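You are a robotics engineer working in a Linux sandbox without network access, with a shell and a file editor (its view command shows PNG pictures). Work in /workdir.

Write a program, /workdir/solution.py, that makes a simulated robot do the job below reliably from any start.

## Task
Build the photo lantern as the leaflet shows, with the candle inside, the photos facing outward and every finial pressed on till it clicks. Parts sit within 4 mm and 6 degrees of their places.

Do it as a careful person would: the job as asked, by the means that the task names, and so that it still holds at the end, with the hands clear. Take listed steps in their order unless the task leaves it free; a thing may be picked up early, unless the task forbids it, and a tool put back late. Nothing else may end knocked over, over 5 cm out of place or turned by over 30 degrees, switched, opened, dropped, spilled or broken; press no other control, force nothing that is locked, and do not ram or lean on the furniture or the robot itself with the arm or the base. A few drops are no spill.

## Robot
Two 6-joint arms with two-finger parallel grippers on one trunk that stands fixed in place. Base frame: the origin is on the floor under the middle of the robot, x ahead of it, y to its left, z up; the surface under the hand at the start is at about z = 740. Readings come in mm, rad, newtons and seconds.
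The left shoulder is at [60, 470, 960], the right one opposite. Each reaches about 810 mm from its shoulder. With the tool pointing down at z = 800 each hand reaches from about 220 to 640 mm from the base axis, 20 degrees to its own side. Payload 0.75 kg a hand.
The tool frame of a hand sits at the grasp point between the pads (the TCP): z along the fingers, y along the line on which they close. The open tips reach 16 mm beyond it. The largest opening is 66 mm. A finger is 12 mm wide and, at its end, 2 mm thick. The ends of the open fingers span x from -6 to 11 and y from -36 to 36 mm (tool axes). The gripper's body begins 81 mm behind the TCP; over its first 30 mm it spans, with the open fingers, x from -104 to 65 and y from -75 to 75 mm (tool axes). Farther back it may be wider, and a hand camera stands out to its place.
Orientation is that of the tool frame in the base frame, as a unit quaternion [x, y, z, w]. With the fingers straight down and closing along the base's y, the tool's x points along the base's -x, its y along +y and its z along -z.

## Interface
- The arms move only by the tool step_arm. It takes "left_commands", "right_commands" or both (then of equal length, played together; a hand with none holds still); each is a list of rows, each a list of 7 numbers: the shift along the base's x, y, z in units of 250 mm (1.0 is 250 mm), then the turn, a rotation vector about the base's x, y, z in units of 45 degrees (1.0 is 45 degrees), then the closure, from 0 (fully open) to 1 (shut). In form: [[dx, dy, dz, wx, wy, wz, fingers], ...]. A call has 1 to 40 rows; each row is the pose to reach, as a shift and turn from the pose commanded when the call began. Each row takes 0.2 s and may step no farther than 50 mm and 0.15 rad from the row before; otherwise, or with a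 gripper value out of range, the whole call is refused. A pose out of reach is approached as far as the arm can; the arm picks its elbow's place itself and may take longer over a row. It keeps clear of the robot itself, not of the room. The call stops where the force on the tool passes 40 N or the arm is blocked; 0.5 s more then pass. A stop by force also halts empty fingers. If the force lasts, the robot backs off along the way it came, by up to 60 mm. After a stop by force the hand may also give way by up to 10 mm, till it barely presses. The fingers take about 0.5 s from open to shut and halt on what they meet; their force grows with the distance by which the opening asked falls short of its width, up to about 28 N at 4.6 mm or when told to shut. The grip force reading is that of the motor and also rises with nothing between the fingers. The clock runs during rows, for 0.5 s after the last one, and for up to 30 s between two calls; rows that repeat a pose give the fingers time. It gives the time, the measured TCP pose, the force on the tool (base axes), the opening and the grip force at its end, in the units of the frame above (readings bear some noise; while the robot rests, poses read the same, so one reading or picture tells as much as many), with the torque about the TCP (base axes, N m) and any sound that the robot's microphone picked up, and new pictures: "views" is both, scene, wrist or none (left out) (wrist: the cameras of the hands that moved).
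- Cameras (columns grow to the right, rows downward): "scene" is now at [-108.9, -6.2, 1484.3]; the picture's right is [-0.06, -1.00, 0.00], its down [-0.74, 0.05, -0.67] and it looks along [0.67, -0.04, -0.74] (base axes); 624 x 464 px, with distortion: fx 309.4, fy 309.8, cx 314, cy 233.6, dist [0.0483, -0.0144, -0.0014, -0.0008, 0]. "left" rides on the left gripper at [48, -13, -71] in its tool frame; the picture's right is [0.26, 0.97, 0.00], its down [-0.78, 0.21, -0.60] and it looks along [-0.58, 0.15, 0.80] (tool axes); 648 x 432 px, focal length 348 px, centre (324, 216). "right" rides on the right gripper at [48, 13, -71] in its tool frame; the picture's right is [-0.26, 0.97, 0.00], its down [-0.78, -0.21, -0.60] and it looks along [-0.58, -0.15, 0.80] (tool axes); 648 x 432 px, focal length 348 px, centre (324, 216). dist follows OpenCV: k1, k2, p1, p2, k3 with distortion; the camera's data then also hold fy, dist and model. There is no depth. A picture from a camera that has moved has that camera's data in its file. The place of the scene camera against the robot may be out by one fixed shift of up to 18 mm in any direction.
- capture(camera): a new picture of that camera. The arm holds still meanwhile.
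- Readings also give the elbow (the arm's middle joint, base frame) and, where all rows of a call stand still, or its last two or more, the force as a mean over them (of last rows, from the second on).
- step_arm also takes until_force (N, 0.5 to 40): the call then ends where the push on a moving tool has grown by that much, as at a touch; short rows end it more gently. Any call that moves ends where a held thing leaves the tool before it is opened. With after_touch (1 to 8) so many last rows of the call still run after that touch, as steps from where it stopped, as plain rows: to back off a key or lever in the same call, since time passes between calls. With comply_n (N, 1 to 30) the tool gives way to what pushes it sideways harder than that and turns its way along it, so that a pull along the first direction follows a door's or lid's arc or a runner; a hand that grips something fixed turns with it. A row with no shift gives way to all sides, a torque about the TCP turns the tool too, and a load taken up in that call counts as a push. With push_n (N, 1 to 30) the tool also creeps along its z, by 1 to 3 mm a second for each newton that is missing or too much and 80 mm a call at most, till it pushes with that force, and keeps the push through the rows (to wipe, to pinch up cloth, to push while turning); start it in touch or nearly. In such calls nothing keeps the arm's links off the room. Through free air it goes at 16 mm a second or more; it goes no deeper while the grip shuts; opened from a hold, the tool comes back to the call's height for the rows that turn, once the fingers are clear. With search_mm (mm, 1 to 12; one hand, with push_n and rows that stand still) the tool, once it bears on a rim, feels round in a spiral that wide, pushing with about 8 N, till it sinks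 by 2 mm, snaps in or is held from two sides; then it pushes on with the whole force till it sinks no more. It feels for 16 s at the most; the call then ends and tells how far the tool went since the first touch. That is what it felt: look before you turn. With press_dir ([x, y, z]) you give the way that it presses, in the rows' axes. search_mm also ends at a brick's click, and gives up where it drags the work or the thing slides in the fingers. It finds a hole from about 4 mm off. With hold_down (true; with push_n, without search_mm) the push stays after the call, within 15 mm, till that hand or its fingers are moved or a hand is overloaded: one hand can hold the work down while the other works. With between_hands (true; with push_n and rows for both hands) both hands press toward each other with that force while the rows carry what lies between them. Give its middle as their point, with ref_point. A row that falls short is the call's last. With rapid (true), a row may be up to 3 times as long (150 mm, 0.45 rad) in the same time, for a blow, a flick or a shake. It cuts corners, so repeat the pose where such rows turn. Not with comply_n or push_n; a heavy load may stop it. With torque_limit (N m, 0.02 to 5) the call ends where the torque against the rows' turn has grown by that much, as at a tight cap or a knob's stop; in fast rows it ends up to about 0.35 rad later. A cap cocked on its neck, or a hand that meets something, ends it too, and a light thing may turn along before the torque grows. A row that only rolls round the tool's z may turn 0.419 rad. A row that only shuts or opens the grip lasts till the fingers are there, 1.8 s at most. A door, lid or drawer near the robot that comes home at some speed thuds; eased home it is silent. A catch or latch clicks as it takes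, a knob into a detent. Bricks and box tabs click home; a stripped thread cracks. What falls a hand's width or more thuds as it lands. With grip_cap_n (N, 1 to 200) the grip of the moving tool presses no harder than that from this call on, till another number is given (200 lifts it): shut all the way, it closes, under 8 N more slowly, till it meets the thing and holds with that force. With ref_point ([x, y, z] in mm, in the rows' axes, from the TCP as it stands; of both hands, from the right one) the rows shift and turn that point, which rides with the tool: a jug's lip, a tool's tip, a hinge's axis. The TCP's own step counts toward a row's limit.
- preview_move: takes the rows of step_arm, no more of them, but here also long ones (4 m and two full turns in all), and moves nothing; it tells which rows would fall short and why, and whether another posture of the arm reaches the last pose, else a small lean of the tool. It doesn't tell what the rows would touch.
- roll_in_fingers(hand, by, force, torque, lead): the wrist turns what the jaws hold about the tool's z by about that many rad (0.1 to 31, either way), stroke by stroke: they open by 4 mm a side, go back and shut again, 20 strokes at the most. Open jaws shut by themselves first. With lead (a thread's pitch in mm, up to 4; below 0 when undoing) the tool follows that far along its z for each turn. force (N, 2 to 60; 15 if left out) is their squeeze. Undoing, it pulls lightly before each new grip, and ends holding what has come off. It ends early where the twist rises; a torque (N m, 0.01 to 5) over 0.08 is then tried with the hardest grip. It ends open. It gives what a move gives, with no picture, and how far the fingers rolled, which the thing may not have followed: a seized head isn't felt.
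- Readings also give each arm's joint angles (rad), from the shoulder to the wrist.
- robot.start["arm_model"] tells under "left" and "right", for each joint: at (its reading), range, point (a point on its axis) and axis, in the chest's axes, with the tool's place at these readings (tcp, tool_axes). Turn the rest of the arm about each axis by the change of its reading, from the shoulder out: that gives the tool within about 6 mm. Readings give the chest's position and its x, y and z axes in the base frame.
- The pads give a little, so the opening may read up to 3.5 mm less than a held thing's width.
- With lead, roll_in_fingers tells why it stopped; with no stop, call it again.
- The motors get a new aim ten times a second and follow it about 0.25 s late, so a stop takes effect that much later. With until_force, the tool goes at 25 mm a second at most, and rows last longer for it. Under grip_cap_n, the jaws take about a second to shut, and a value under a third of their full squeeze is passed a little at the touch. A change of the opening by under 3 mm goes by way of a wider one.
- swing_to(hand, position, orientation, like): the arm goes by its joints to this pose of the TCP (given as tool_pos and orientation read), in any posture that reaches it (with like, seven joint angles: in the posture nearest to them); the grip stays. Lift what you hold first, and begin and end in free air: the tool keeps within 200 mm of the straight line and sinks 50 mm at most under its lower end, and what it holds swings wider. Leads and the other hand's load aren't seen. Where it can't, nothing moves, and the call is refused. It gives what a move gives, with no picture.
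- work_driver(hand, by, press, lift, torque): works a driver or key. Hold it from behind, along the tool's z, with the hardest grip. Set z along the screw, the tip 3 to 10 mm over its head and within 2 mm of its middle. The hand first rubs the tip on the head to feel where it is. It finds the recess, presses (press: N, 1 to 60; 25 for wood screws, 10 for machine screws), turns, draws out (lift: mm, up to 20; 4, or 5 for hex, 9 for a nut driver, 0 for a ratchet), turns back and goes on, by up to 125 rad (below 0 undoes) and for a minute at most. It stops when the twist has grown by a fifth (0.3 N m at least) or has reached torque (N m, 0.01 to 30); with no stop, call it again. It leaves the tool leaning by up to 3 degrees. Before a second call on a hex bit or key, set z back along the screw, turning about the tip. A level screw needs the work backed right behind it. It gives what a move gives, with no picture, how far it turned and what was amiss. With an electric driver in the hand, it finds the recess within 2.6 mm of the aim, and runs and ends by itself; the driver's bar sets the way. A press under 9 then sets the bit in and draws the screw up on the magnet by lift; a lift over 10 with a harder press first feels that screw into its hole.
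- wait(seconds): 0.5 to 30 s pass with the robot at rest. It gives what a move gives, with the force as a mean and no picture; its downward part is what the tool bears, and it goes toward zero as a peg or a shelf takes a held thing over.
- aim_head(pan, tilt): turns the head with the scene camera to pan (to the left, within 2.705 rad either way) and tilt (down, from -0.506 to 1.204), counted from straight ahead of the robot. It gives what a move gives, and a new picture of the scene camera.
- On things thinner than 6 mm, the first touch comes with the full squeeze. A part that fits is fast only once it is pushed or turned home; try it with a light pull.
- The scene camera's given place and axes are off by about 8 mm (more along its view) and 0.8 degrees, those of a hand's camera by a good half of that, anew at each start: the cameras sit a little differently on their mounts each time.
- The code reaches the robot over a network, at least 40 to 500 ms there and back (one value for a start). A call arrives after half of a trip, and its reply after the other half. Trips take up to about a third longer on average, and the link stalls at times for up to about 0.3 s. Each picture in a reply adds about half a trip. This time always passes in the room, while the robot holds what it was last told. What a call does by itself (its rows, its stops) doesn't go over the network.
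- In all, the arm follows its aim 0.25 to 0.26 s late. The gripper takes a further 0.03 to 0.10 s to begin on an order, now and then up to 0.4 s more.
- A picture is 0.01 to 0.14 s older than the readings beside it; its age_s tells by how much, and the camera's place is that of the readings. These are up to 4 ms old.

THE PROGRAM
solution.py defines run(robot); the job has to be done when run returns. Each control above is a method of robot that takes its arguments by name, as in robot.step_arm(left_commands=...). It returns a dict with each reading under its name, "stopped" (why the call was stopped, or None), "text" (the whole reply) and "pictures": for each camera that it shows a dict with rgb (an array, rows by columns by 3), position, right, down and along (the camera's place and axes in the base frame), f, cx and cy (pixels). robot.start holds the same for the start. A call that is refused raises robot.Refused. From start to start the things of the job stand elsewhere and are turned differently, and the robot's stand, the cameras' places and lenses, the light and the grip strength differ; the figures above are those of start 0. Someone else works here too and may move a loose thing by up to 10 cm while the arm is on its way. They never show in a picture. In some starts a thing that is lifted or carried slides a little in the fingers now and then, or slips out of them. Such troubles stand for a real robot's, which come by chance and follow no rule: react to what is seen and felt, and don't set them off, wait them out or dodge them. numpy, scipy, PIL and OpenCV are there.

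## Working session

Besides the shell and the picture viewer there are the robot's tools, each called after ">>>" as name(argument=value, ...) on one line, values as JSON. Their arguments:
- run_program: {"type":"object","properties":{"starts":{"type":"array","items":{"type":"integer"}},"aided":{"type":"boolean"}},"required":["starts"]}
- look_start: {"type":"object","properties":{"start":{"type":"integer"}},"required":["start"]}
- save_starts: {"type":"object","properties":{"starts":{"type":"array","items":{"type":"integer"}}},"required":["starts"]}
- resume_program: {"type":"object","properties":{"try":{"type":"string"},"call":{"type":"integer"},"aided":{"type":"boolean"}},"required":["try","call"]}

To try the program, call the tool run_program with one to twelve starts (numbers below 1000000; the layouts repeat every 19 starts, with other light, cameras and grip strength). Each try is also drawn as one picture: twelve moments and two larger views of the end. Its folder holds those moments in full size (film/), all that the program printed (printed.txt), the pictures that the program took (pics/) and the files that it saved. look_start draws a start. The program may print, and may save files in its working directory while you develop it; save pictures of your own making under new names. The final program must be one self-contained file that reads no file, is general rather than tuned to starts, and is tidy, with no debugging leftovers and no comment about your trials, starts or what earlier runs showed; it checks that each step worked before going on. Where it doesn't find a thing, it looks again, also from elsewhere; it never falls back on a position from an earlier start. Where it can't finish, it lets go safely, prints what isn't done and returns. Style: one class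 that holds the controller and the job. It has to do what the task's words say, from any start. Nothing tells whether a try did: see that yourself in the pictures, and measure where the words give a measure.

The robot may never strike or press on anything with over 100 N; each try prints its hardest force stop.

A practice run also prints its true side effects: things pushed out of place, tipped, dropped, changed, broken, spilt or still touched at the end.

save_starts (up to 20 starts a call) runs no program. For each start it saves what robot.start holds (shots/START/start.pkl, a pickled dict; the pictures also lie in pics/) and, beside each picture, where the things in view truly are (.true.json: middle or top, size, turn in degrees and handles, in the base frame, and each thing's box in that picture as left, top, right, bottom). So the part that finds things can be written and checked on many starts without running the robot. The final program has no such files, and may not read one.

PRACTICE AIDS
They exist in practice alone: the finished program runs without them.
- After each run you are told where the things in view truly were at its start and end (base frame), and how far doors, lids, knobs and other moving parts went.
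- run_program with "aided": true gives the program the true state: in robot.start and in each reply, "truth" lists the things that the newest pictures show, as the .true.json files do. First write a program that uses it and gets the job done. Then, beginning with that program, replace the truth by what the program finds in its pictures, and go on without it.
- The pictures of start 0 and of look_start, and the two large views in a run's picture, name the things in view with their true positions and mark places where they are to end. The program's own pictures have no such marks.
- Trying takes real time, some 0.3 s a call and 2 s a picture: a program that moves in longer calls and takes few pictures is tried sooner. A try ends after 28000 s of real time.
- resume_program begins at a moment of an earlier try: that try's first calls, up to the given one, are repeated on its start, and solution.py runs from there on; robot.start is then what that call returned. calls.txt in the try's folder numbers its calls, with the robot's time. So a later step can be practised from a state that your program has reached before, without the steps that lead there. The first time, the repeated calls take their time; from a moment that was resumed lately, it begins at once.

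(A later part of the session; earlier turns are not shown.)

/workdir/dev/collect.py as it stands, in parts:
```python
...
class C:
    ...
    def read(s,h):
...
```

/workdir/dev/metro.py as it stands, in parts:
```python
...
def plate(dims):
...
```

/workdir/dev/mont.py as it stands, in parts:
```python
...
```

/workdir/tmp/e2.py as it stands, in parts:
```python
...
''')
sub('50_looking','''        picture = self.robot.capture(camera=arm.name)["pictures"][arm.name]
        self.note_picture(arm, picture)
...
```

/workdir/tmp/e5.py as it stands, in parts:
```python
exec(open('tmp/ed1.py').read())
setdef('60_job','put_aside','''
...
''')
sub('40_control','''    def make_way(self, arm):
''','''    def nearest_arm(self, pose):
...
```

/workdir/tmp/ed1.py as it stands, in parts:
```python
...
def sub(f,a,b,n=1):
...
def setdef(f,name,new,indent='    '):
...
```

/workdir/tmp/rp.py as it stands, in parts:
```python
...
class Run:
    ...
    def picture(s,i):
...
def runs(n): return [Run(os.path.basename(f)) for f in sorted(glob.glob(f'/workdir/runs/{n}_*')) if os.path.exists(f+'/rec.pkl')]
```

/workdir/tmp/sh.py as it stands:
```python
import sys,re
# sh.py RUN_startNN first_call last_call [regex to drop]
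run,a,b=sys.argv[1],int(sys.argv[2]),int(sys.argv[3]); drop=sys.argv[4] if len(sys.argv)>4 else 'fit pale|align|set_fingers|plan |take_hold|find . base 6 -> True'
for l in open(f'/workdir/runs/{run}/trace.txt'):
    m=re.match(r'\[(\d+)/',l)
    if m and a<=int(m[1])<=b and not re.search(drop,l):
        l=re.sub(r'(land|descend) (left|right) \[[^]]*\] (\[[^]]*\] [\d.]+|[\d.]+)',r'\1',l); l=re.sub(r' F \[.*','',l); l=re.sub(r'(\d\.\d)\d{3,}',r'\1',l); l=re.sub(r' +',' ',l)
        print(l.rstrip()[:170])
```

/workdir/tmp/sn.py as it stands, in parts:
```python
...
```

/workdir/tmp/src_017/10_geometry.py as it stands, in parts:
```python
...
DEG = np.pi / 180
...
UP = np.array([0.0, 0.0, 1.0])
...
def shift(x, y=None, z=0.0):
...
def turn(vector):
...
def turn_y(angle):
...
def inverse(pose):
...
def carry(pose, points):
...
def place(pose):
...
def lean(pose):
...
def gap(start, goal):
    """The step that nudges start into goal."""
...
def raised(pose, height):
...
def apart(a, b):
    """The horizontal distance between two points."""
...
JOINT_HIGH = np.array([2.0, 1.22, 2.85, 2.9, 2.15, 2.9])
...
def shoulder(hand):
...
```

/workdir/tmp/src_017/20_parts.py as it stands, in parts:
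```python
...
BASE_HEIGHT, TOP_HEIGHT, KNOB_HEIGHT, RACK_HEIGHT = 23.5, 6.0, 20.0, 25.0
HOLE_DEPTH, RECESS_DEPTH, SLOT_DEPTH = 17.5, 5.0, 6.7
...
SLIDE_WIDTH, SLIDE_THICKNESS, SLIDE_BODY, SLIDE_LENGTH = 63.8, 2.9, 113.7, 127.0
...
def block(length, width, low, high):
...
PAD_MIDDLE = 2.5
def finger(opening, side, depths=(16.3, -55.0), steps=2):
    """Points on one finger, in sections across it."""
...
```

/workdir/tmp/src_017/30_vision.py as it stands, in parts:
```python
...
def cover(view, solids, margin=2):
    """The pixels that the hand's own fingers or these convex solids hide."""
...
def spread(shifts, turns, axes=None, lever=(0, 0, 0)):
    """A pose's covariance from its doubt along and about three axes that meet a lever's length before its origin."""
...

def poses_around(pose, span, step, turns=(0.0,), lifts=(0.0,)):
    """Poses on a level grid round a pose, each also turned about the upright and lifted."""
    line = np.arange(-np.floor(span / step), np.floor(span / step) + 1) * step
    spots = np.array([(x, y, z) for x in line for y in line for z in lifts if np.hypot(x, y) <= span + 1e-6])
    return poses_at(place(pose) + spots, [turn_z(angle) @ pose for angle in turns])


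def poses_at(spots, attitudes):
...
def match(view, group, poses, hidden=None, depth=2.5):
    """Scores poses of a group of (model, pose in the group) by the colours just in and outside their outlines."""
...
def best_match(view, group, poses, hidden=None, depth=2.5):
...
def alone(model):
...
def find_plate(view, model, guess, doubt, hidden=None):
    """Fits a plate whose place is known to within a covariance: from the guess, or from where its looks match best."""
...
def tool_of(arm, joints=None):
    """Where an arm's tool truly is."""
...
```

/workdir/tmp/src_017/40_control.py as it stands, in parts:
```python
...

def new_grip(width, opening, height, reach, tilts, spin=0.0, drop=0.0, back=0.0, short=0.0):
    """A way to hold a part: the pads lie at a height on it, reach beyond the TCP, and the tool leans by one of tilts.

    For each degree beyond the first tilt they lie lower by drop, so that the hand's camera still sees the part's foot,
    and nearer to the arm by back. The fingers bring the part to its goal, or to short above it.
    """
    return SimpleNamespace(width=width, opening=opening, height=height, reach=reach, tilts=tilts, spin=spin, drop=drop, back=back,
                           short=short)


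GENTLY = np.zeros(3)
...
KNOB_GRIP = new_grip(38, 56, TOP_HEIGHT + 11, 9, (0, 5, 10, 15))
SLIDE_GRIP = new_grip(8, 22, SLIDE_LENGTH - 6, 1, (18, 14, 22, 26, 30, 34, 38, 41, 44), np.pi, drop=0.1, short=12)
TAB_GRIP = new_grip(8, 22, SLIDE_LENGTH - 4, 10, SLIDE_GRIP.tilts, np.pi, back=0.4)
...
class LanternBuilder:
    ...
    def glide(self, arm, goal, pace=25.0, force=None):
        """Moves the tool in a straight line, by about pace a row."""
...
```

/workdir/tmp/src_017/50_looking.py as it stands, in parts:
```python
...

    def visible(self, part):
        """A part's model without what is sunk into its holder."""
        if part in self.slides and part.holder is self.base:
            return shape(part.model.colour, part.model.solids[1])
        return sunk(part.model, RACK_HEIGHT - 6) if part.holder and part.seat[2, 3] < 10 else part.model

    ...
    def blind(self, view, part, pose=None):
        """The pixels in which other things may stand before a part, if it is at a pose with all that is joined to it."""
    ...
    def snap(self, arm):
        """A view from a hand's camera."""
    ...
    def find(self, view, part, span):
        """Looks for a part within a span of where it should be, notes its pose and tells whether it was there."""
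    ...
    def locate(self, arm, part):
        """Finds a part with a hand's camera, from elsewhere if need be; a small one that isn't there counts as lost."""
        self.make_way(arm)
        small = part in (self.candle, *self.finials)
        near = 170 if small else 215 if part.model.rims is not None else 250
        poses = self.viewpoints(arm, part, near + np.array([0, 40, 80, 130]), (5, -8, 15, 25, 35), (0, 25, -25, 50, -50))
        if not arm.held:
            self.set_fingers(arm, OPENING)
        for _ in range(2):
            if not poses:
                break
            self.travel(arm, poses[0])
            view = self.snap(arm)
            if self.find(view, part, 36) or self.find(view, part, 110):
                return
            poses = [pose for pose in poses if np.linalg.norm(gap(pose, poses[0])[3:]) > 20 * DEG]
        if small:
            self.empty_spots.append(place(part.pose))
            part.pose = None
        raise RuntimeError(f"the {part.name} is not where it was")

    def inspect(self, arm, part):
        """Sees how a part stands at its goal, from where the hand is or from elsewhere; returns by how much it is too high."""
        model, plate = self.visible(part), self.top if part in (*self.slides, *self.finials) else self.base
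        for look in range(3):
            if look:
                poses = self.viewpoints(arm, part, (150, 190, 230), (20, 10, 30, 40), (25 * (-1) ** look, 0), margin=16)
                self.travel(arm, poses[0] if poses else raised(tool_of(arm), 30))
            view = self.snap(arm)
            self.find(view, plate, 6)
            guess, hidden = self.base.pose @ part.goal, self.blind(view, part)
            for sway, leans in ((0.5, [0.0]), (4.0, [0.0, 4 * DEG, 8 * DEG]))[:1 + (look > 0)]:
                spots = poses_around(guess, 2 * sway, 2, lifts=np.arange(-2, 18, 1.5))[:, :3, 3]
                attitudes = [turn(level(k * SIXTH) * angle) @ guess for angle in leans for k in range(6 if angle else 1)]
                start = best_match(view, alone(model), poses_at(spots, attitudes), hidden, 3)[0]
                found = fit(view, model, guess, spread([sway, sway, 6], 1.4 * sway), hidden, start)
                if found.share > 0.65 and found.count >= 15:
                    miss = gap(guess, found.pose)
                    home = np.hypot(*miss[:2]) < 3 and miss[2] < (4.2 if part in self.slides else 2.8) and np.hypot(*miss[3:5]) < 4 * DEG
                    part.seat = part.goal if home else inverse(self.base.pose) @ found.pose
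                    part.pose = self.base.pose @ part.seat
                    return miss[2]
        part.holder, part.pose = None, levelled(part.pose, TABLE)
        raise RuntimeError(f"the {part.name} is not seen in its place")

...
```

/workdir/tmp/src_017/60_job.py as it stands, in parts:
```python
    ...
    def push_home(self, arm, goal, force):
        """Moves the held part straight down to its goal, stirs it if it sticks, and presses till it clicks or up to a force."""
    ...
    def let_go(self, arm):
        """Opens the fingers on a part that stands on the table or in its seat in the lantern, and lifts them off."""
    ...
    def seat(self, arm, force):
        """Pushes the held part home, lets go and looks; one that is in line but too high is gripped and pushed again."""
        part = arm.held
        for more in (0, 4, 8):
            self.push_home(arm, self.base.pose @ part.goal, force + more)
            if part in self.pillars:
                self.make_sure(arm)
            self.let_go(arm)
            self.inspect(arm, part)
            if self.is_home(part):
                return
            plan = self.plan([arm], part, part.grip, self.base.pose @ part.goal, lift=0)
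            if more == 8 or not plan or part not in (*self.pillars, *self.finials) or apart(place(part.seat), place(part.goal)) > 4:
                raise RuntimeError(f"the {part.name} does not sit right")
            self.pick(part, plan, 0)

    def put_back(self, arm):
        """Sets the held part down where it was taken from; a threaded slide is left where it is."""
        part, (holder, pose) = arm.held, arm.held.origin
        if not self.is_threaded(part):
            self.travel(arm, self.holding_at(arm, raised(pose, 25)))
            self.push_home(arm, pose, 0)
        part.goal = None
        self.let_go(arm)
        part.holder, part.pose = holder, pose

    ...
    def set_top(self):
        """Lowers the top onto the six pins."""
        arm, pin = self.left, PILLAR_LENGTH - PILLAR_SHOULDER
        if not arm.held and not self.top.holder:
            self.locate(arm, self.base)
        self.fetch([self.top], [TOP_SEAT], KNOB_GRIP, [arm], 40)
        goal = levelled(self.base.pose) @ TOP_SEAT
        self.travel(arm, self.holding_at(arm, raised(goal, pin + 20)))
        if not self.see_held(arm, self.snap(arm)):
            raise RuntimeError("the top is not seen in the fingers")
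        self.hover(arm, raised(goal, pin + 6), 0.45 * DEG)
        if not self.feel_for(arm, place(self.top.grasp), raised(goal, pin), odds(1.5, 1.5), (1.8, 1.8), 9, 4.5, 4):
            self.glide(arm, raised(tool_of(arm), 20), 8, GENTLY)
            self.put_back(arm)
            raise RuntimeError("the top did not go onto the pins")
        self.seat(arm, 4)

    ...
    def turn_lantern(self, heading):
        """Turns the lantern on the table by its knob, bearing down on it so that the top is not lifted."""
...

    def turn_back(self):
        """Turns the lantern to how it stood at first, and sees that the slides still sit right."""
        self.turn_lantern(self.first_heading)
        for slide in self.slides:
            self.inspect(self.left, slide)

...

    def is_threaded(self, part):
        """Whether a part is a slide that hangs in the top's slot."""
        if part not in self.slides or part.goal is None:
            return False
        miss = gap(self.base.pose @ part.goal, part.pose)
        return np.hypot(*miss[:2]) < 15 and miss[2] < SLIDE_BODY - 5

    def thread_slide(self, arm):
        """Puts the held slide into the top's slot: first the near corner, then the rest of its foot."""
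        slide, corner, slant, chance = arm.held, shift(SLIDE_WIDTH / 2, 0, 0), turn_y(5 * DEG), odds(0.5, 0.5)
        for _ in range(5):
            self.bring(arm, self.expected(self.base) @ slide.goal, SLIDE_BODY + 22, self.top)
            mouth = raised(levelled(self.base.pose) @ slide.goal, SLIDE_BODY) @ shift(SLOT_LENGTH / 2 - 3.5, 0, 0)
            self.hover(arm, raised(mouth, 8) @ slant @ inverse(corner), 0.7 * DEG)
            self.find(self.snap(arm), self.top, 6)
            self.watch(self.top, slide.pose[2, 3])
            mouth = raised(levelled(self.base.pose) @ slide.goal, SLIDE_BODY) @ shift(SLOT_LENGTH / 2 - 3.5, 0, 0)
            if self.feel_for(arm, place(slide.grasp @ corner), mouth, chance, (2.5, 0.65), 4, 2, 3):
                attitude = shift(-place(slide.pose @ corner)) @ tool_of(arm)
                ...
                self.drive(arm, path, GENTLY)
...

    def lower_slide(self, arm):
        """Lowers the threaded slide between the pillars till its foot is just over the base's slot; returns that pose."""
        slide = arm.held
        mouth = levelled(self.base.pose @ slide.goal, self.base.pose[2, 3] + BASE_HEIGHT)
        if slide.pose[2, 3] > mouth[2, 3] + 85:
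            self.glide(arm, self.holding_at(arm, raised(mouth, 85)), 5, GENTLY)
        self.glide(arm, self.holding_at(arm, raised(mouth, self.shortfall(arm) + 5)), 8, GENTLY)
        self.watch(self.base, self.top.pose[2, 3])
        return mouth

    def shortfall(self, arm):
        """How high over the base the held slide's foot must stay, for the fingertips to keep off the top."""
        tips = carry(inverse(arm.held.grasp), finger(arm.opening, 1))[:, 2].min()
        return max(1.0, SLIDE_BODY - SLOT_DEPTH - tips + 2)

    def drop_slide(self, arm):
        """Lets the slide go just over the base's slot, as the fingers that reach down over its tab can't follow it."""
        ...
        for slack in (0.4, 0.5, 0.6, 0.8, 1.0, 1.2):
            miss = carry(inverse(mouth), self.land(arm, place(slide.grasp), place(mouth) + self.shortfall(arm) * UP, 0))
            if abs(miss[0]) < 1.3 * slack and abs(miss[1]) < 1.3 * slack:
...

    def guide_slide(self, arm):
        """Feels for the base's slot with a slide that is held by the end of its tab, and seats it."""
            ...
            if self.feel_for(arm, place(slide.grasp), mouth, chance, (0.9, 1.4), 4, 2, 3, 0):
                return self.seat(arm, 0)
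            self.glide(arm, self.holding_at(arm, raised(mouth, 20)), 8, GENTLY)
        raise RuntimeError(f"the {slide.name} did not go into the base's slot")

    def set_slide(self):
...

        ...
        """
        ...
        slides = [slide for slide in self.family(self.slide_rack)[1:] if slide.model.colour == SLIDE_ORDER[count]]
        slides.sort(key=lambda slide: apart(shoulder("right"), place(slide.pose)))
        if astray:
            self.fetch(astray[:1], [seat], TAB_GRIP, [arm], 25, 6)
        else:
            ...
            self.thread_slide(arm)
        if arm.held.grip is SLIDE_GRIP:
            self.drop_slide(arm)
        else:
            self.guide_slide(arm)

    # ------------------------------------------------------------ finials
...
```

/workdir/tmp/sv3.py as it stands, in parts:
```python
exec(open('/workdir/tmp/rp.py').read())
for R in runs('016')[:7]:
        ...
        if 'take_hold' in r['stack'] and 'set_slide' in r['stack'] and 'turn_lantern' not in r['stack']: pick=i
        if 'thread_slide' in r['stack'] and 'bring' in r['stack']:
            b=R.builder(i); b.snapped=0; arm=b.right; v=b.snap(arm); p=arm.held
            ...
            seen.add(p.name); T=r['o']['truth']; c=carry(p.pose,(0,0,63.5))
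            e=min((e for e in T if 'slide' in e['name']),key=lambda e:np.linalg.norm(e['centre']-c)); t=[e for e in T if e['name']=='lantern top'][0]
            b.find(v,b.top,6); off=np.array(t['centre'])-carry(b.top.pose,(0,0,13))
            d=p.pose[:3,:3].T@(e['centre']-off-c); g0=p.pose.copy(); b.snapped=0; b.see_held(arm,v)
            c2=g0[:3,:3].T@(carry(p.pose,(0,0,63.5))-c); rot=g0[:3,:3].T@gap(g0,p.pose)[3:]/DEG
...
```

```bash
cd /workdir && python3 tmp/tz.py 017_start59 480 990 | cut -c1-170 | head -12; for n in 55 57 60; do grep -B7 -A1 -m1 "TROUBLE" runs/017_start$n/trace.txt | cut -c1-150; done; grep -B12 -A3 "stopped on its way" runs/017_start57/trace.txt | cut -c1-190
```

```text
489 99 r capture  B 740/0 y-110 (344,28) P 745/0 745/0 745/0 745/0 745/0 745/0 C 758/0 T 863/0 y-110 (344,28) S 757/0 757/1 757/1
502 101 l capture  B 740/0 y-170 (344,30) P 745/0 745/0 745/0 745/0 745/0 745/0 C 758/0 T 864/0 y-170 (344,30) S 757/1 757/0 757/0
518 104 r capture  B 740/0 y-170 (344,30) P 745/0 745/0 745/0 745/0 745/0 745/0 C 758/0 T 864/0 y-170 (344,30) S 757/1 757/0 757/0 882/2
527 106 r capture  B 740/0 y-170 (344,30) P 745/0 745/0 745/0 745/0 745/0 745/0 C 758/0 T 863/0 y-170 (344,30) S 891/6 757/0 757/0 757/0
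529 107 r capture  B 740/0 y-170 (344,30) P 745/0 745/0 745/0 745/0 745/0 745/0 C 758/0 T 863/0 y-170 (344,30) S 757/0 757/0 757/0 882/1
537 109 r capture  B 740/0 y-170 (344,30) P 745/0 745/0 745/0 745/0 745/0 745/1 C 758/0 T 863/0 y-170 (344,30) S 891/5 757/0 757/0 757/0
539 110 r capture  B 740/0 y-170 (344,30) P 745/0 745/0 745/0 745/0 745/0 745/1 C 758/0 T 863/0 y-170 (344,30) S 757/0 757/0 757/0 883/1
551 112 r capture  B 740/0 y-170 (344,30) P 745/0 745/0 745/0 745/0 745/0 745/0 C 758/0 T 863/0 y-170 (344,30) S 891/5 757/0 757/0 757/0
553 113 r capture  B 740/0 y-170 (344,30) P 745/0 745/0 745/0 745/0 745/0 745/0 C 758/0 T 863/0 y-170 (344,30) S 757/0 757/0 757/0 882/1
561 115 r capture  B 740/0 y-170 (344,30) P 745/0 745/0 745/0 745/0 745/0 745/0 C 758/0 T 863/0 y-170 (344,30) S 894/5 757/0 757/0 757/0
563 116 r capture  B 740/0 y-170 (344,30) P 745/0 745/0 745/0 745/0 745/0 745/0 C 758/0 T 863/0 y-170 (344,30) S 757/0 757/0 757/0 882/3
575 118 s capture  B 740/0 y-170 (344,30) P 745/0 745/0 745/0 745/0 745/0 745/0 C 758/0 T 863/0 y-170 (344,30) S 757/0 757/0 757/0
[270/64] plan . candle . [341.9  22.1 758.5] . 25 -> ('left', np.float64(0.93), 'tilt 0', array([0.4, 0.5, 1.9, 0. , 0.8, 0.1]), array([-1. ,  0.8,  1
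[270/64] pick candle . 35
[270/64] take_hold candle .
[271/64] set_fingers left 57 -> 56.5
[273/64] travel left [442.7 611.2 828. ] -> [-0.6 -0.7 -2.   0.1  0.3 -0.2] F [2.3 0.  4.1]
[274/65]    fit white share 0.19 n 26 [-0.6  0.1 -0.2  0.   0.  -0. ] at [429.7 610.7 739.8]
[274/65] find . candle 10 -> False
[274/65] TROUBLE RuntimeError('the candle is not where it was') ['set_candle', 'fetch', 'pick', 'take_hold']
[274/65] STEP recover clock 673.9 real 454
[68/21]    fit pale share 0.08 n 24 [-7.7 -5.4  0.1 -0.  -0.  -4.4] at [356.3   6.6 740.1]
[68/21] find . base 36 -> False
[68/21]    fit pale share 0.04 n 13 [-3.5 -1.  -0.  -0.  -0.  -4.3] at [360.5  11.  740. ]
[68/21]    fit pale share 0.09 n 26 [-7.7 -6.3  0.1 -0.   0.  -4.4] at [356.3   5.7 740.1]
[68/21]    fit pale share 0.08 n 23 [ -7.8 -10.5   0.    0.   -0.   -4.4] at [356.2   1.5 740. ]
[68/21]    fit pale share 0.09 n 26 [-7.8 -6.3 -0.  -0.   0.  -4.4] at [356.2   5.7 740. ]
[68/21] find . base 110 -> False
[68/21] TROUBLE RuntimeError('the base is not where it was') ['bring_base', 'slide_base', 'locate']
[68/21] STEP recover clock 214.9 real 135
[360/80] pick slide 3 . 35
[360/80] take_hold slide 3 .
[361/80] travel left [ 300.  470. 1080.] -> [-1.   0.5  1.5 -0.1 -0.   0.5] F [ 8.2 -0.8  4.2]
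[362/80] set_fingers right 22 -> 22.1
[363/80] travel right [ 377.  -386.3  908.7] -> [-0.6 -0.6 -2.4  0.1  0.1  0.3] F [ 0.1 -1.2  4. ]
[364/81]    fit orange share 0.40 n 44 [-0.4 -2.2 -0.4  0.  -0.2  0.3] at [ 374.4 -382.5  745.6]
[364/81] find . slide 3 10 -> False
[364/81] TROUBLE RuntimeError('the slide 3 is not where it was') ['set_slide', 'fetch', 'pick', 'take_hold']
[364/81] STEP recover clock 841.4 real 607
[869/177] plan . finial 2 . [432.5  71.4 870.5] . 35 -> ('right', np.float64(6.79), 'tilt 42', array([-0.3,  1.1,  1. ,  0.1,  1.8, -2.9]), array([ 0.8,  0.9,  0.8,  0.7,  1.1, -1.2]))
[869/177] pick finial 2 . 35
[869/177] take_hold finial 2 .
[870/177] set_fingers right 30 -> 29.4
[871/177] travel right [ 478.3 -563.4  800.9] -> [-1.7  0.8 -1.5  0.1  0.3 -0.1] F [-14.4   3.6   2.8]
[872/178]    fit gold share 0.79 n 67 [ 2.2 -1.8  1.5  0.  -0.   0. ] at [ 472.8 -559.9  741.5]
[872/178] find . finial 2 10 -> True
[873/178] glide right [ 478.5 -563.2  762.4] 14 -> [-0.5  0.5 -1.3 -0.1  0.2  0.2] F [-13.4   4.9   4.3]
[873/178] align right [ 478.5 -563.2  762.4] 1.8 0.020943951023931952 2 -> [-0.5  0.5 -1.3 -0.1  0.2  0.2] F [-13.4   4.9   4.3]
[875/178] set_fingers right 0 -> 16.4
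[876/178] glide right [ 479.4 -563.9  798.8] 10 [0. 0. 0.] -> [ 0.7 -0.8  0.5 -0.3 -0.3  0.2] F [ 6.9 -1.4 -5.1]
[877/178] !! step_arm None {'right hand out of reach, approached as far as the arm can': 'row 7 (row 7: joint 5 at its end (1 is at the shoulder); short by 8.0 mm and 0.0 rad)'}
[877/178] TROUBLE RuntimeError('the right arm was stopped on its way (right hand out of reach, approached as far as the arm can)') ['set_finial', 'sink_in', 'bring', 'travel', '_drive', 'dri
[877/178] STEP recover clock 2152.6 real 1718
[877/178] recover
[880/178] travel right [ 300. -470. 1080.] -> [-0.5 -0.  -7.5  0.2 -0.9  0.2] F [ 7.1 -1.2  3.2]
```

```bash
cd /workdir && python3 tmp/tz.py 017_start59 700 990 | cut -c1-170 | tail -14; grep -n "JOINT_LOW\|JOINT_HIGH" src/10_geometry.py | head -3; python3 tmp/sh.py 017_start57 55 69 'align|set_fingers|cal max' | head -30;  python3 dev/mont.py 3 0.66 runs/017_start57/v020.jpg runs/017_start57/v021.jpg runs/017_start60/v081.jpg
```

```text
863 176 r capture  B 740/0 y-170 (344,30) P 745/0 745/0 745/0 745/0 745/0 745/1 C 758/0 T 863/0 y-170 (344,30) S 878/16 757/0 757/0 757/0
866 177 r capture  B 740/0 y-170 (344,30) P 745/3 745/2 745/2 745/1 745/0 745/2 C 758/0 T 864/0 y-171 (342,32) S 757/2 757/0 757/1 875/4
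867 178 l capture  B 740/0 y-170 (344,30) P 745/0 745/0 745/0 745/0 745/0 745/0 C 758/0 T 863/0 y-170 (344,30) S 757/1 757/0 757/1 875/4
882 179 r capture  B 740/0 y-170 (344,30) P 745/0 745/0 745/0 745/0 745/0 745/0 C 758/0 T 863/0 y-170 (344,30) S 757/1 757/0 757/0
884 180 r capture  B 740/0 y-170 (344,30) P 745/0 745/0 745/0 745/0 745/0 745/0 C 758/0 T 863/0 y-170 (344,30) S 757/1 757/0 757/0 872/4
904 182 s capture  B 740/0 y-170 (344,30) P 745/0 745/0 745/0 745/0 745/0 745/0 C 758/0 T 863/0 y-170 (345,31) S 757/0 757/1 757/0
910 184 r capture  B 740/0 y-170 (344,30) P 745/2 745/1 745/0 745/1 745/2 745/2 C 758/0 T 864/0 y-171 (346,33) S 757/0 757/2 757/1 870/2
930 186 r capture  B 740/0 y-170 (344,30) P 745/1 745/0 745/0 745/0 745/0 745/0 C 758/0 T 863/0 y-170 (344,30) S 870/14 757/0 757/0 757/0
932 187 r capture  B 740/0 y-170 (344,30) P 745/3 745/2 745/1 745/1 745/0 745/1 C 758/0 T 863/0 y-172 (342,32) S 757/1 757/0 757/1 869/10
949 189 r capture  B 740/0 y-170 (344,30) P 745/0 745/0 745/0 745/0 745/0 745/0 C 758/0 T 863/0 y-170 (344,31) S 757/0 757/0 757/0
954 190 r capture  B 740/0 y-170 (344,30) P 745/0 745/0 745/0 745/0 745/0 745/0 C 758/0 T 863/0 y-170 (345,30) S 757/0 757/0 757/0 869/7
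971 192 r capture  B 730/11 y-171 (340,28) P 745/15 759/13 773/13 773/12 759/12 C 767/11 T 859/13 y-166 (313,-1) S 787/12 798/6 785/13
973 193 r capture  B 740/0 y-171 (343,29) P 745/1 745/2 745/0 745/0 745/1 C 758/0 T 872/3 y-156 (332,18) S 886/7 767/3 767/3 770/3
975 194 r capture  B 740/0 y-171 (343,29) P 745/1 745/1 745/0 745/0 745/1 C 758/0 T 854/10 y-155 (331,15) S 937/6 763/2 763/3 767/10
109:JOINT_LOW = np.array([-2.0, -1.5, 0.45, -2.9, 0.22, -2.9])
110:JOINT_HIGH = np.array([2.0, 1.22, 2.85, 2.9, 2.15, 2.9])
[56/18] travel right [529.7 -59. 836.1] -> [ 2. 0.7 -1. 0. -0.2 0. ]
[57/19] fit pale share 1.00 n 199 [-0.4 0. -0.1 -0.2 -0.1 -0.1] at [530.3 -57.3 739.9]
[57/19] fit pale share 1.00 n 199 [-0.4 0. -0.1 -0.2 -0.1 -0.1] at [530.3 -57.3 739.9]
[57/19] find . base 15 -> True
[58/19] glide right [529.3 -59. 788.1] 20 -> [-0.8 0.1 -0.1 0.1 0.3 0.1]
[59/19] glide right [529.3 -59. 775.1] 4 [-0. -0. -1.5] -> [ 0.4 1. -0. 0.2 0.1 -0.1]
[60/19] glide right [438. -20.8 775.1] 8 [-3.2 1.3 -1.5] -> [ 4.6 -5.7 -5.5 -0.3 0.2 -0.4]
[61/19] glide right [354.7 13.8 775.1] 8 [-3.2 1.3 -1.5] -> [13.9 -6. 3.9 0.6 -0.4 -1.4]
[62/19] glide right [363. 10.4 779.1] 10 [0. 0. 0.] -> [ 0.2 -0.2 0.6 0.3 -0.1 -0.2]
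[63/19] glide right [362.7 10.5 838.6] 14 -> [-0.5 0.5 1.7 0. -0.2 0. ]
[63/19] locate right base
[65/19] travel right [340.9 -19.7 890.8] -> [-0.7 0. -0.8 -0.1 -0. -0.1]
[66/20] fit pale share 0.02 n 8 [ 0.3 1.6 0.4 0. -0. 3.5] at [364.3 13.6 740.4]
[66/20] fit pale share 0.03 n 10 [-7.2 10.4 0.1 -0. -0. 2.8] at [356.8 22.4 740.1]
[66/20] fit pale share 0.08 n 26 [-12. 21.7 0.3 -0. -0. -4.3] at [352. 33.7 740.3]
[66/20] fit pale share 0.08 n 27 [-12.1 21.7 0.2 -0. -0. -4.2] at [351.9 33.7 740.2]
[66/20] find . base 36 -> False
[66/20] fit pale share 0.02 n 7 [ 0.9 1.4 0.1 0. -0. 4.4] at [364.9 13.4 740.1]
[66/20] fit pale share 0.03 n 8 [-8.1 11. -0.1 0. 0. 2. ] at [355.9 23. 739.9]
[66/20] fit pale share 0.37 n 131 [101.8 -49.9 -0.3 -0.3 -0.2 1.5] at [465.8 -37.9 739.7]
[66/20] fit pale share 0.37 n 130 [101.8 -49.9 -0.3 -0.3 -0.2 1.5] at [465.8 -37.9 739.7]
[66/20] find . base 110 -> False
[67/20] travel right [356.5 -26.5 890.8] -> [-0.4 0.3 0.4 0.2 0. 0.5]
[68/21] fit pale share 0.06 n 17 [-3.6 -0.9 0.1 0. -0. -4.4] at [360.4 11.1 740.1]
[68/21] fit pale share 0.09 n 26 [-7.7 -6. 0.1 -0. 0. -4.4] at [356.3 6. 740.1]
[68/21] fit pale share 0.09 n 25 [-7.7 -8.3 0.2 -0. -0. -4.4] at [356.3 3.7 740.2]
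[68/21] fit pale share 0.08 n 24 [-7.7 -5.4 0.1 -0. -0. -4.4] at [356.3 6.6 740.1]
[68/21] find . base 36 -> False
[68/21] fit pale share 0.04 n 13 [-3.5 -1. -0. -0. -0. -4.3] at [360.5 11. 740. ]
[68/21] fit pale share 0.09 n 26 [-7.7 -6.3 0.1 -0. 0. -4.4] at [356.3 5.7 740.1]
```

View /workdir/tmp/a.png

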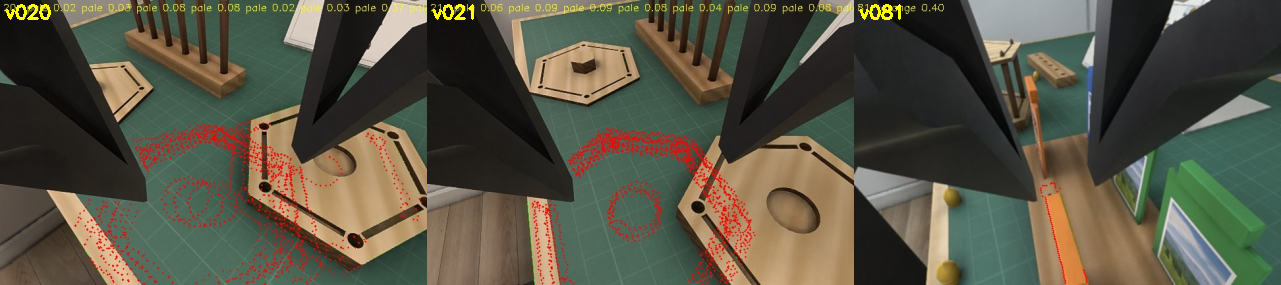

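```bash
cd /workdir && python3 tmp/sn.py 017 | cut -c1-250; for n in 53 57 61 63; do echo -n "$n: "; grep -E "^\S+ (STEP (set_finial|fasten)|feel_for right|feel_for left|push_home|inspect \w+ finial|TROUBLE|!! )" runs/017_start$n/trace.txt | awk '/STEP set_finial/{on=1} on' | sed -E "s/^\S+ STEP set_finial.*/|/; s/^\S+ STEP fasten.*/|FASTEN/; s/^\S+ feel_for.* (T|F)\w+$/f\1/; s/^\S+ push_home (.)\w+ \[.*\] ([0-9]+) -> (T|F)\w+ (-?[0-9]+\.[0-9])[0-9]* .*/\1P\2\3(\4)/; s/^\S+ inspect \w+ finial . -> (T|F)\w+ .* (-?[0-9]+)\.([0-9])[0-9]*$/i\1\2.\3/; s/^\S+ TROUBLE.*/!/; s/.*'heard': '(.*)'.*/<\1>/; s/^\S+ !!.*/?/" | tr '\n' ' '; echo; python3 tmp/tz.py 017_start$n 700 2000 | tail -1 | cut -c1-230; done; sed -n 345,372p src/30_vision.py
```

```text
017_start53 
    pick snap@press4
    pick snap@push_home
    pick snap@push_home
    pick snap@glide3
    pick snap@press4
    aside
    pick snap@press4
017_start57 
    pick snap@push_home
    pick snap@push_home
    pick snap@descend
    pick snap@glide3
    pick snap@push_home
    aside
    pick
    snap@glide3
017_start61 
    pick snap@press4
    pick snap@glide3
    pick snap@press4
    pick snap@glide3
    pick snap@push_home
    pick snap@push_home
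017_start63 
    pick snap@glide3
    pick snap@push_home
    pick snap@push_home
    pick snap@glide3
    pick snap@push_home
    pick snap@glide3
53: | fT <snap> lP10T(-0.3) iT1.0 | fT <snap> lP10T(0.6) iT0.8 | fT <snap> rP10T(-1.2) iT0.6 | fT <snap> rP10T(0.8) iT0.2 | fT <snap> rP10T(0.6) iT1.6 | rP0F(-1.2) | fT <snap> rP10T(-0.1) iT1.2 
955 195 r capture  B 740/0 y-170 (367,16) P 746/1 746/0 746/0 746/0 746/0 746/0 C 758/0 T 864/0 y-110 (367,17) S 757/0 757/1 757/0 757/0 757/0 757/0 F 870/0
57: | fT <snap> rP10T(0.2) iT0.2 | fT <snap> rP10T(0.2) iT0.5 | <snap> fT rP10T(0.3) iT0.9 | fT <snap> rP10T(0.6) iT0.8 | fT <snap> rP10T(0.0) iT0.0 | rP0F(1.0) | ? ! | fT <snap> rP10T(0.5) iT0.1 
895 182 r capture  B 740/0 y44 (376,15) P 746/0 746/0 746/0 746/1 746/0 746/0 T 864/0 y-136 (376,15) S 757/1 757/0 757/1 757/1 757/0 757/0 F 870/0 870/0
61: | fT <snap> lP10T(0.4) iT1.1 | fT <snap> rP10T(-0.8) iT0.2 | fT <snap> rP10T(1.3) iT1.2 | fT <snap> rP10T(0.1) iT0.5 | fT <snap> rP10T(-0.7) iT0.0 | fT <snap> rP10T(-0.0) iT0.8 
742 162 r capture  B 740/0 y11 (350,27) P 746/0 745/0 745/0 746/1 T 863/0 y-169 (350,27) S 757/0 757/1 757/1 757/0 757/1 757/1 F 870/0 870/0 870/0 870/1
63: | fT <snap> rP10T(0.6) iT0.8 | fT <snap> rP10T(0.0) iT0.3 | fT <snap> rP10T(-0.0) iT1.2 | fT <snap> rP10T(0.0) iT0.4 | fT <snap> rP10T(0.0) iT0.3 | fT <snap> rP10T(-1.0) iT-0.1 
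864 176 r capture  B 740/0 y-113 (350,18) P 745/1 746/0 746/1 746/1 745/0 T 863/0 y67 (349,18) S 757/0 757/0 757/1 757/0 757/0 757/0 F 870/0 870/1 870/0


def reachable(arm, joints):
    """Whether the joints are within their ranges and the wrist is off the robot's body."""
    wrist = carry(forward(arm.name, joints), (0, 0, -WRIST))
    return (joints > JOINT_LOW).all() and (joints < JOINT_HIGH).all() and (wrist[0] > 215 or wrist[2] > 1040)


def straight(arm, start, goal, pace=25.0):
    """The joint angles along a straight line between two poses, pulled in where it leaves the reach."""
    step = gap(start, goal)
    count = int(np.ceil(max(np.linalg.norm(step[:3]) / pace, np.linalg.norm(step[3:]) / pace * 330, 1e-3)))
    path = []
    for share in np.arange(count + 1) / count:
        pose = nudged(start, step * share)
        while (joints := joints_for(arm, pose))[2] < 0.38:
            pose = shift(-2 * level(joints[0])) @ pose
        path.append(joints)
    return path


def paced(arm, path):
    """A path cut into rows that are short enough, ending slowly so that the joints stop where they should."""
    rows = [path[0]]
    for start, end in zip(path, path[1:]):
        step = gap(forward(arm.name, start), forward(arm.name, end))
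        count = int(np.ceil(max(np.linalg.norm(step[:3]) / 26, np.linalg.norm(step[3:]) / 0.08, np.abs(end - start).max() / 0.08)))
        rows += [start + (end - start) * k / count for k in range(1, count + 1)]
```

```bash
cd /workdir && cat > tmp/e6.py <<'E'
exec(open('tmp/ed1.py').read())
sub('40_control','back=0.0, short=0.0):','back=0.0, short=0.0, rock=0.6):')
sub('40_control','''or to short above it.
''','''or to short above it.
    It can tip between the pads by about rock degrees.
''')
sub('40_control','short=short)','short=short, rock=rock)')
sub('40_control','drop=0.1, short=12)','drop=0.1, short=12, rock=2.0)')
sub('40_control','34, 38, 41, 44), np.pi','34, 38, 41, 44, 47, 50, 53), np.pi')
sub('30_vision','''def poses_around(''','''def fit_all(views, model, guess, doubt, start=None):
    """Fits a part in one view after another, each time building on what the ones before have shown."""
    shares = []
    for view in views:
        found = fit(view, model, guess, doubt, None, start)
        guess, doubt = found.pose, found.doubt + doubt / 100
        shares.append(found.share)
    found.share = min(shares)
    return found


def poses_around(''')
setdef('50_looking','see_held','''
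    def see_held(self, arm, *views):
        """Measures how a part lies between the pads, where it can slide, swivel and tip a little."""
        part, tool, grip = arm.held, tool_of(arm), shift(PAD_MIDDLE, 0, arm.held.grip.reach)
        guess, rocks = tool @ part.grasp, (-3, -1.5, 0, 1.5, 3) if part.grip.rock > 1 else (0,)
        doubt = spread([2, 0.5, 2], [part.grip.rock, 2, 0.6], guess, place(guess) - place(tool @ grip))
        found = fit_all(views, part.model, guess, doubt)
        if found.share < 0.8:
            turns = [turn(guess[:3, :3] @ (rock * DEG, swivel * DEG, 0)) @ tool @ grip for rock in rocks for swivel in np.arange(-15, 16, 1.5)]
            spots = carry(tool @ grip, [(x, 0, z) for x in np.arange(-8, 9, 2.0) for z in np.arange(-6, 19, 2.0)])
            slips = poses_at(spots, turns) @ inverse(grip) @ part.grasp
            start = slips[sum(match(view, alone(part.model), slips, None, 3) for view in views).argmax()]
            found = max(found, fit_all(views, part.model, start, doubt), key=lambda found: found.share)
        if found.share > 0.5:
            part.pose, part.grasp = found.pose, inverse(tool) @ found.pose
        return found.share > 0.5
''')
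setdef('60_job','watch','''
    def watch(self, slide, plate):
        """The left camera's view of a slide at the lantern, set right by one of the plates."""
        view, tool = self.snap(self.left), tool_of(self.right)
        view.hidden = cover(view, [carry(tool, finger(self.right.opening, side)) for side in (1, -1)], 4)
        found = find_plate(view, plate.model, plate.pose, spread([5, 5, 3], [0.6, 0.6, 1.5]), self.blind(view, plate))
        if found.share > 0.65 and found.count >= 25:
            view.pose = plate.pose @ inverse(found.pose) @ view.pose
        ledge = carry(self.base.pose @ slide.goal @ shift(0, -8, SLIDE_BODY), block(100, 16, -TOP_HEIGHT, 0))
        view.hidden = cover(view, [ledge], 0)
        return view

    def check_slide(self, slide):
        """Sees from the left hand's post whether a slide has sunk into the base's slot."""
        view, goal, slot = self.watch(slide, self.top), self.base.pose @ slide.goal, shift(0, 0, SLIDE_BODY)
        view.hidden = cover(view, [carry(goal, block(80, 12, 0, SLOT_DEPTH + 8))], 0)
        poses = [goal @ slot @ turn_y(swivel * DEG) @ shift(0, 0, lift) @ inverse(slot) for swivel in range(-6, 7) for lift in range(10)]
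        start = best_match(view, alone(slide.model), np.array(poses), None, 3)[0]
        found = fit(view, slide.model, goal, spread([1, 0.5, 5], [1.5, 3, 0.7], goal, -SLIDE_BODY * UP), None, start)
        if found.share < 0.6:
            return self.inspect(self.right, slide)
        miss = gap(goal, found.pose)
        self.note_seat(slide, found.pose, miss[2] < 2.3 and np.hypot(*miss[3:5]) < 2 * DEG)
''')
setdef('60_job','is_threaded','''
    def is_threaded(self, part):
        """Whether a part is a slide that hangs in the top's slot."""
        if part not in self.slides or part.goal is None:
            return False
        pose = inverse(self.base.pose @ part.goal) @ part.pose
        return pose[2, 3] < SLIDE_BODY - 5 and np.hypot(*carry(pose, (SLIDE_BODY - pose[2, 3]) * UP)[:2]) < 15
''')
sub('60_job','''            self.find(self.snap(arm), self.top, 6)
            self.watch(self.top, slide.pose[2, 3])
            mouth =''','''            view = self.snap(arm)
            self.find(view, self.top, 6)
            if not self.see_held(arm, view, self.watch(slide, self.top)):
                continue
            mouth =''')
sub('60_job','''            self.glide(arm, raised(tool_of(arm), 20), 8, GENTLY)
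        raise RuntimeError(f"the {slide.name} did not go into the top's slot")''','''            self.glide(arm, raised(tool_of(arm), 25), 8, GENTLY)
        raise RuntimeError(f"the {slide.name} did not go into the top's slot")''')
sub('60_job','''        self.watch(self.base, self.top.pose[2, 3])
        return mouth''','''        doubt = spread([1.5, 0.5, 1.5], [slide.grip.rock / 2, 1.5, 0.5], slide.pose, (slide.pose[2, 3] - self.top.pose[2, 3]) * UP)
        found = fit(self.watch(slide, self.base), slide.model, slide.pose, doubt)
        if found.share > 0.45:
            slide.pose, slide.grasp = found.pose, inverse(tool_of(arm)) @ found.pose
        return mouth''')
sub('60_job','''        self.let_go(arm)
        self.inspect(arm, slide)
''','''        self.let_go(arm)
''')
sub('60_job','''                return self.seat(arm, 0)
''','''                self.push_home(arm, raised(mouth, self.shortfall(arm)), 0)
                return self.let_go(arm)
''')
setdef('60_job','shortfall','''
    def shortfall(self, arm):
        """How high over the base the held slide's foot must stay, for the fingertips to keep off the top."""
        tips = carry(inverse(arm.held.grasp), finger(arm.opening, 1))[:, 2].min()
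        return max(-SLOT_DEPTH, SLIDE_BODY - SLOT_DEPTH - tips + 2)
''')
sub('60_job','''raised(mouth, self.shortfall(arm) + 5)''','''raised(mouth, max(self.shortfall(arm), 1) + 5)''')
sub('60_job','''place(mouth) + self.shortfall(arm) * UP, 0))''','''place(mouth) + max(self.shortfall(arm), 1) * UP, 0))''')
sub('60_job','''        if arm.held.grip is SLIDE_GRIP:
            self.drop_slide(arm)
        else:
            self.guide_slide(arm)
''','''        slide = arm.held
        if self.shortfall(arm) > -2.5:
            self.drop_slide(arm)
        else:
            self.guide_slide(arm)
        self.check_slide(slide)
''')
sub('60_job','TAB_GRIP, [arm], 25, 6)','TAB_GRIP, [arm], 25, 11)')
sub('60_job','''        slides.sort(key=lambda slide: apart(shoulder("right"), place(slide.pose)))
''','''        slides.sort(key=lambda slide: slide.seat[1, 3])
''')
setdef('60_job','turn_back','''
    def turn_back(self):
        self.turn_lantern(self.first_heading)
''')
sub('50_looking','''                    home = np.hypot(*miss[:2]) < 3 and miss[2] < (4.2 if part in self.slides else 2.8) and np.hypot(*miss[3:5]) < 4 * DEG
                    part.seat = part.goal if home else inverse(self.base.pose) @ found.pose
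                    part.pose = self.base.pose @ part.seat
''','''                    self.note_seat(part, found.pose, np.hypot(*miss[:2]) < 3 and miss[2] < 2.8 and np.hypot(*miss[3:5]) < 4 * DEG)
''')
sub('50_looking','''    def visible(self, part):''','''    def note_seat(self, part, pose, home):
        """Notes that a part sits at its goal in the lantern, or else how it stands there."""
        part.seat = part.goal if home else inverse(self.base.pose) @ pose
        part.pose = self.base.pose @ part.seat

    def visible(self, part):''')
sub('30_vision','''        path.append(joints)
    return path''','''        joints[4] = np.clip(joints[4], 0.1, JOINT_HIGH[4])
        path.append(joints)
    return path''')
E
python3 tmp/e6.py; cat > tmp/sv4.py <<'E'
exec(open('/workdir/tmp/rp.py').read())
rows=[]
for R in runs('017'):
    seen={}
    for k,i in enumerate(R.caps[:-2]):
        r=R.rec[i]
        if 'thread_slide' in r['stack'] and 'bring' in r['stack'] and 'watch' in R.rec[R.caps[k+2]]['stack']:
            b,arm,v=R.view(i); p=arm.held
            if p.name in seen: continue
            seen[p.name]=1; p.grip=SLIDE_GRIP; g0=p.grasp.copy(); t0=time.time(); ok1=b.see_held(arm,v); g1=p.grasp.copy()
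            j,l=R.caps[k+1],R.caps[k+2]
            b,arm,v=R.view(j); p=arm.held; p.grasp=g1; p.pose=tool_of(arm)@g1; b.find(v,b.top,6)
            b.robot=SimpleNamespace(capture=lambda camera:dict(pictures={camera:R.picture(l)})); w=b.watch(p,b.top)
            _f=fit; sh=[]
            def fit(*a,**k):
                r=_f(*a,**k); sh.append(round(float(r.share),2)); return r
            ok=b.see_held(arm,v,w); fit=_f
            T=R.rec[l]['o']['truth']; c=carry(p.pose,(0,0,63.5)); G=tool_of(arm)@g0
            e=min((e for e in T if 'slide' in e['name']),key=lambda e:np.linalg.norm(e['centre']-c)); t=[e for e in T if e['name']=='lantern top'][0]
            off=np.array(t['centre'])-carry(b.top.pose,(0,0,13)); d=p.pose[:3,:3].T@(e['centre']-off-c); rows.append(d)
            f=lambda g:(G[:3,:3].T@gap(G,tool_of(arm)@g)[3:]/DEG).round(1)
            ft=lambda g:(G[:3,:3].T@gap(G,tool_of(arm)@g)[:3])
            if len(sys.argv)>1 or np.abs(d).max()>2 or min(sh[-2:])<.7: print(R.name[-2:],p.name[-1],'own',f(g1),'both',f(p.grasp),'foot change',(ft(p.grasp)-ft(g1)).round(1),'err',d.round(1),'tilt %.1f true %d'%(lean(p.pose)/DEG,e['tilt']),sh,'%.1fs'%(time.time()-t0))
print(np.mean(rows,0),np.std(rows,0))
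E
python3 tmp/sv4.py
```

```text
53 2 own [3.1 6.8 0.5] both [ 0.2 -0.8 -0.9] foot change [17.6 -6.2  1.1] err [-1.3 -0.2  2.3] tilt 3.9 true 5 [0.86, 0.23, 0.88, 0.6] 0.7s
53 3 own [3.2 4.  0.3] both [ 1.9  0.1 -0.2] foot change [ 9.6 -3.3  1.7] err [ 0.8 -0.5  1.2] tilt 7.1 true 7 [0.67, 0.81, 0.58, 0.7] 0.5s
55 4 own [1.1 2.8 0.1] both [-0.3 -0.8 -0.7] foot change [ 9.  -3.   1.4] err [-0.1 -1.5  0.2] tilt 1.0 true 3 [0.67, 0.2, 0.69, 0.68] 0.6s
56 3 own [3.5 4.8 0.2] both [0.5 0.4 0.2] foot change [10.5 -6.8  1.7] err [ 2.6  1.  -0.3] tilt 6.3 true 6 [0.84, 0.2, 0.68, 0.74] 0.6s
56 4 own [ 2.7 10.1  0.4] both [ 2.7 10.1  0.4] foot change [0. 0. 0.] err [11.9 -5.5  1.6] tilt 8.7 true 5 [0.71, 0.26, 0.45, 0.66] 0.7s
58 3 own [ 0.2 -0.2  0. ] both [-0.3  0.1  0.1] foot change [-1.1 -0.9 -0. ] err [ 0.2  0.2 -0.3] tilt 5.4 true 5 [0.6, 0.73, 0.59, 0.77] 0.4s
59 3 own [ 0.7 -0.1 -0.3] both [ 0.6 -0.5 -0.6] foot change [0.4 0.1 0.1] err [-1.4 -0.2 -0.7] tilt 4.7 true 5 [0.85, 0.69, 0.68, 0.64] 0.4s
60 4 own [-0.4  0.1 -0.7] both [-0.5  0.2 -1. ] foot change [-0.3 -0.1 -0.6] err [-2.2 -0.8 -0.7] tilt 4.5 true 5 [0.7, 0.84, 0.7, 0.84] 0.5s
61 4 own [-2.4 -1.3 -0.6] both [-2.4 -1.3 -0.6] foot change [0. 0. 0.] err [-1.5  0.3  0.9] tilt 2.0 true 4 [0.89, 0.37, 0.85, 0.38] 0.4s
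61 1 own [3.  6.9 0.3] both [0.  1.7 0.4] foot change [11.7 -6.6  0.6] err [1.2 0.2 0. ] tilt 5.1 true 5 [0.76, 0.21, 0.62, 0.69] 0.6s
64 3 own [-0.8 -0.1  0.3] both [-1.5  0.4  1.1] foot change [-1.3 -1.6 -0.3] err [-0.   0.2  0.5] tilt 5.1 true 5 [0.67, 0.71, 0.67, 0.71] 0.5s
[-0.01 -0.32  0.11] [1.77 0.87 0.73]
```

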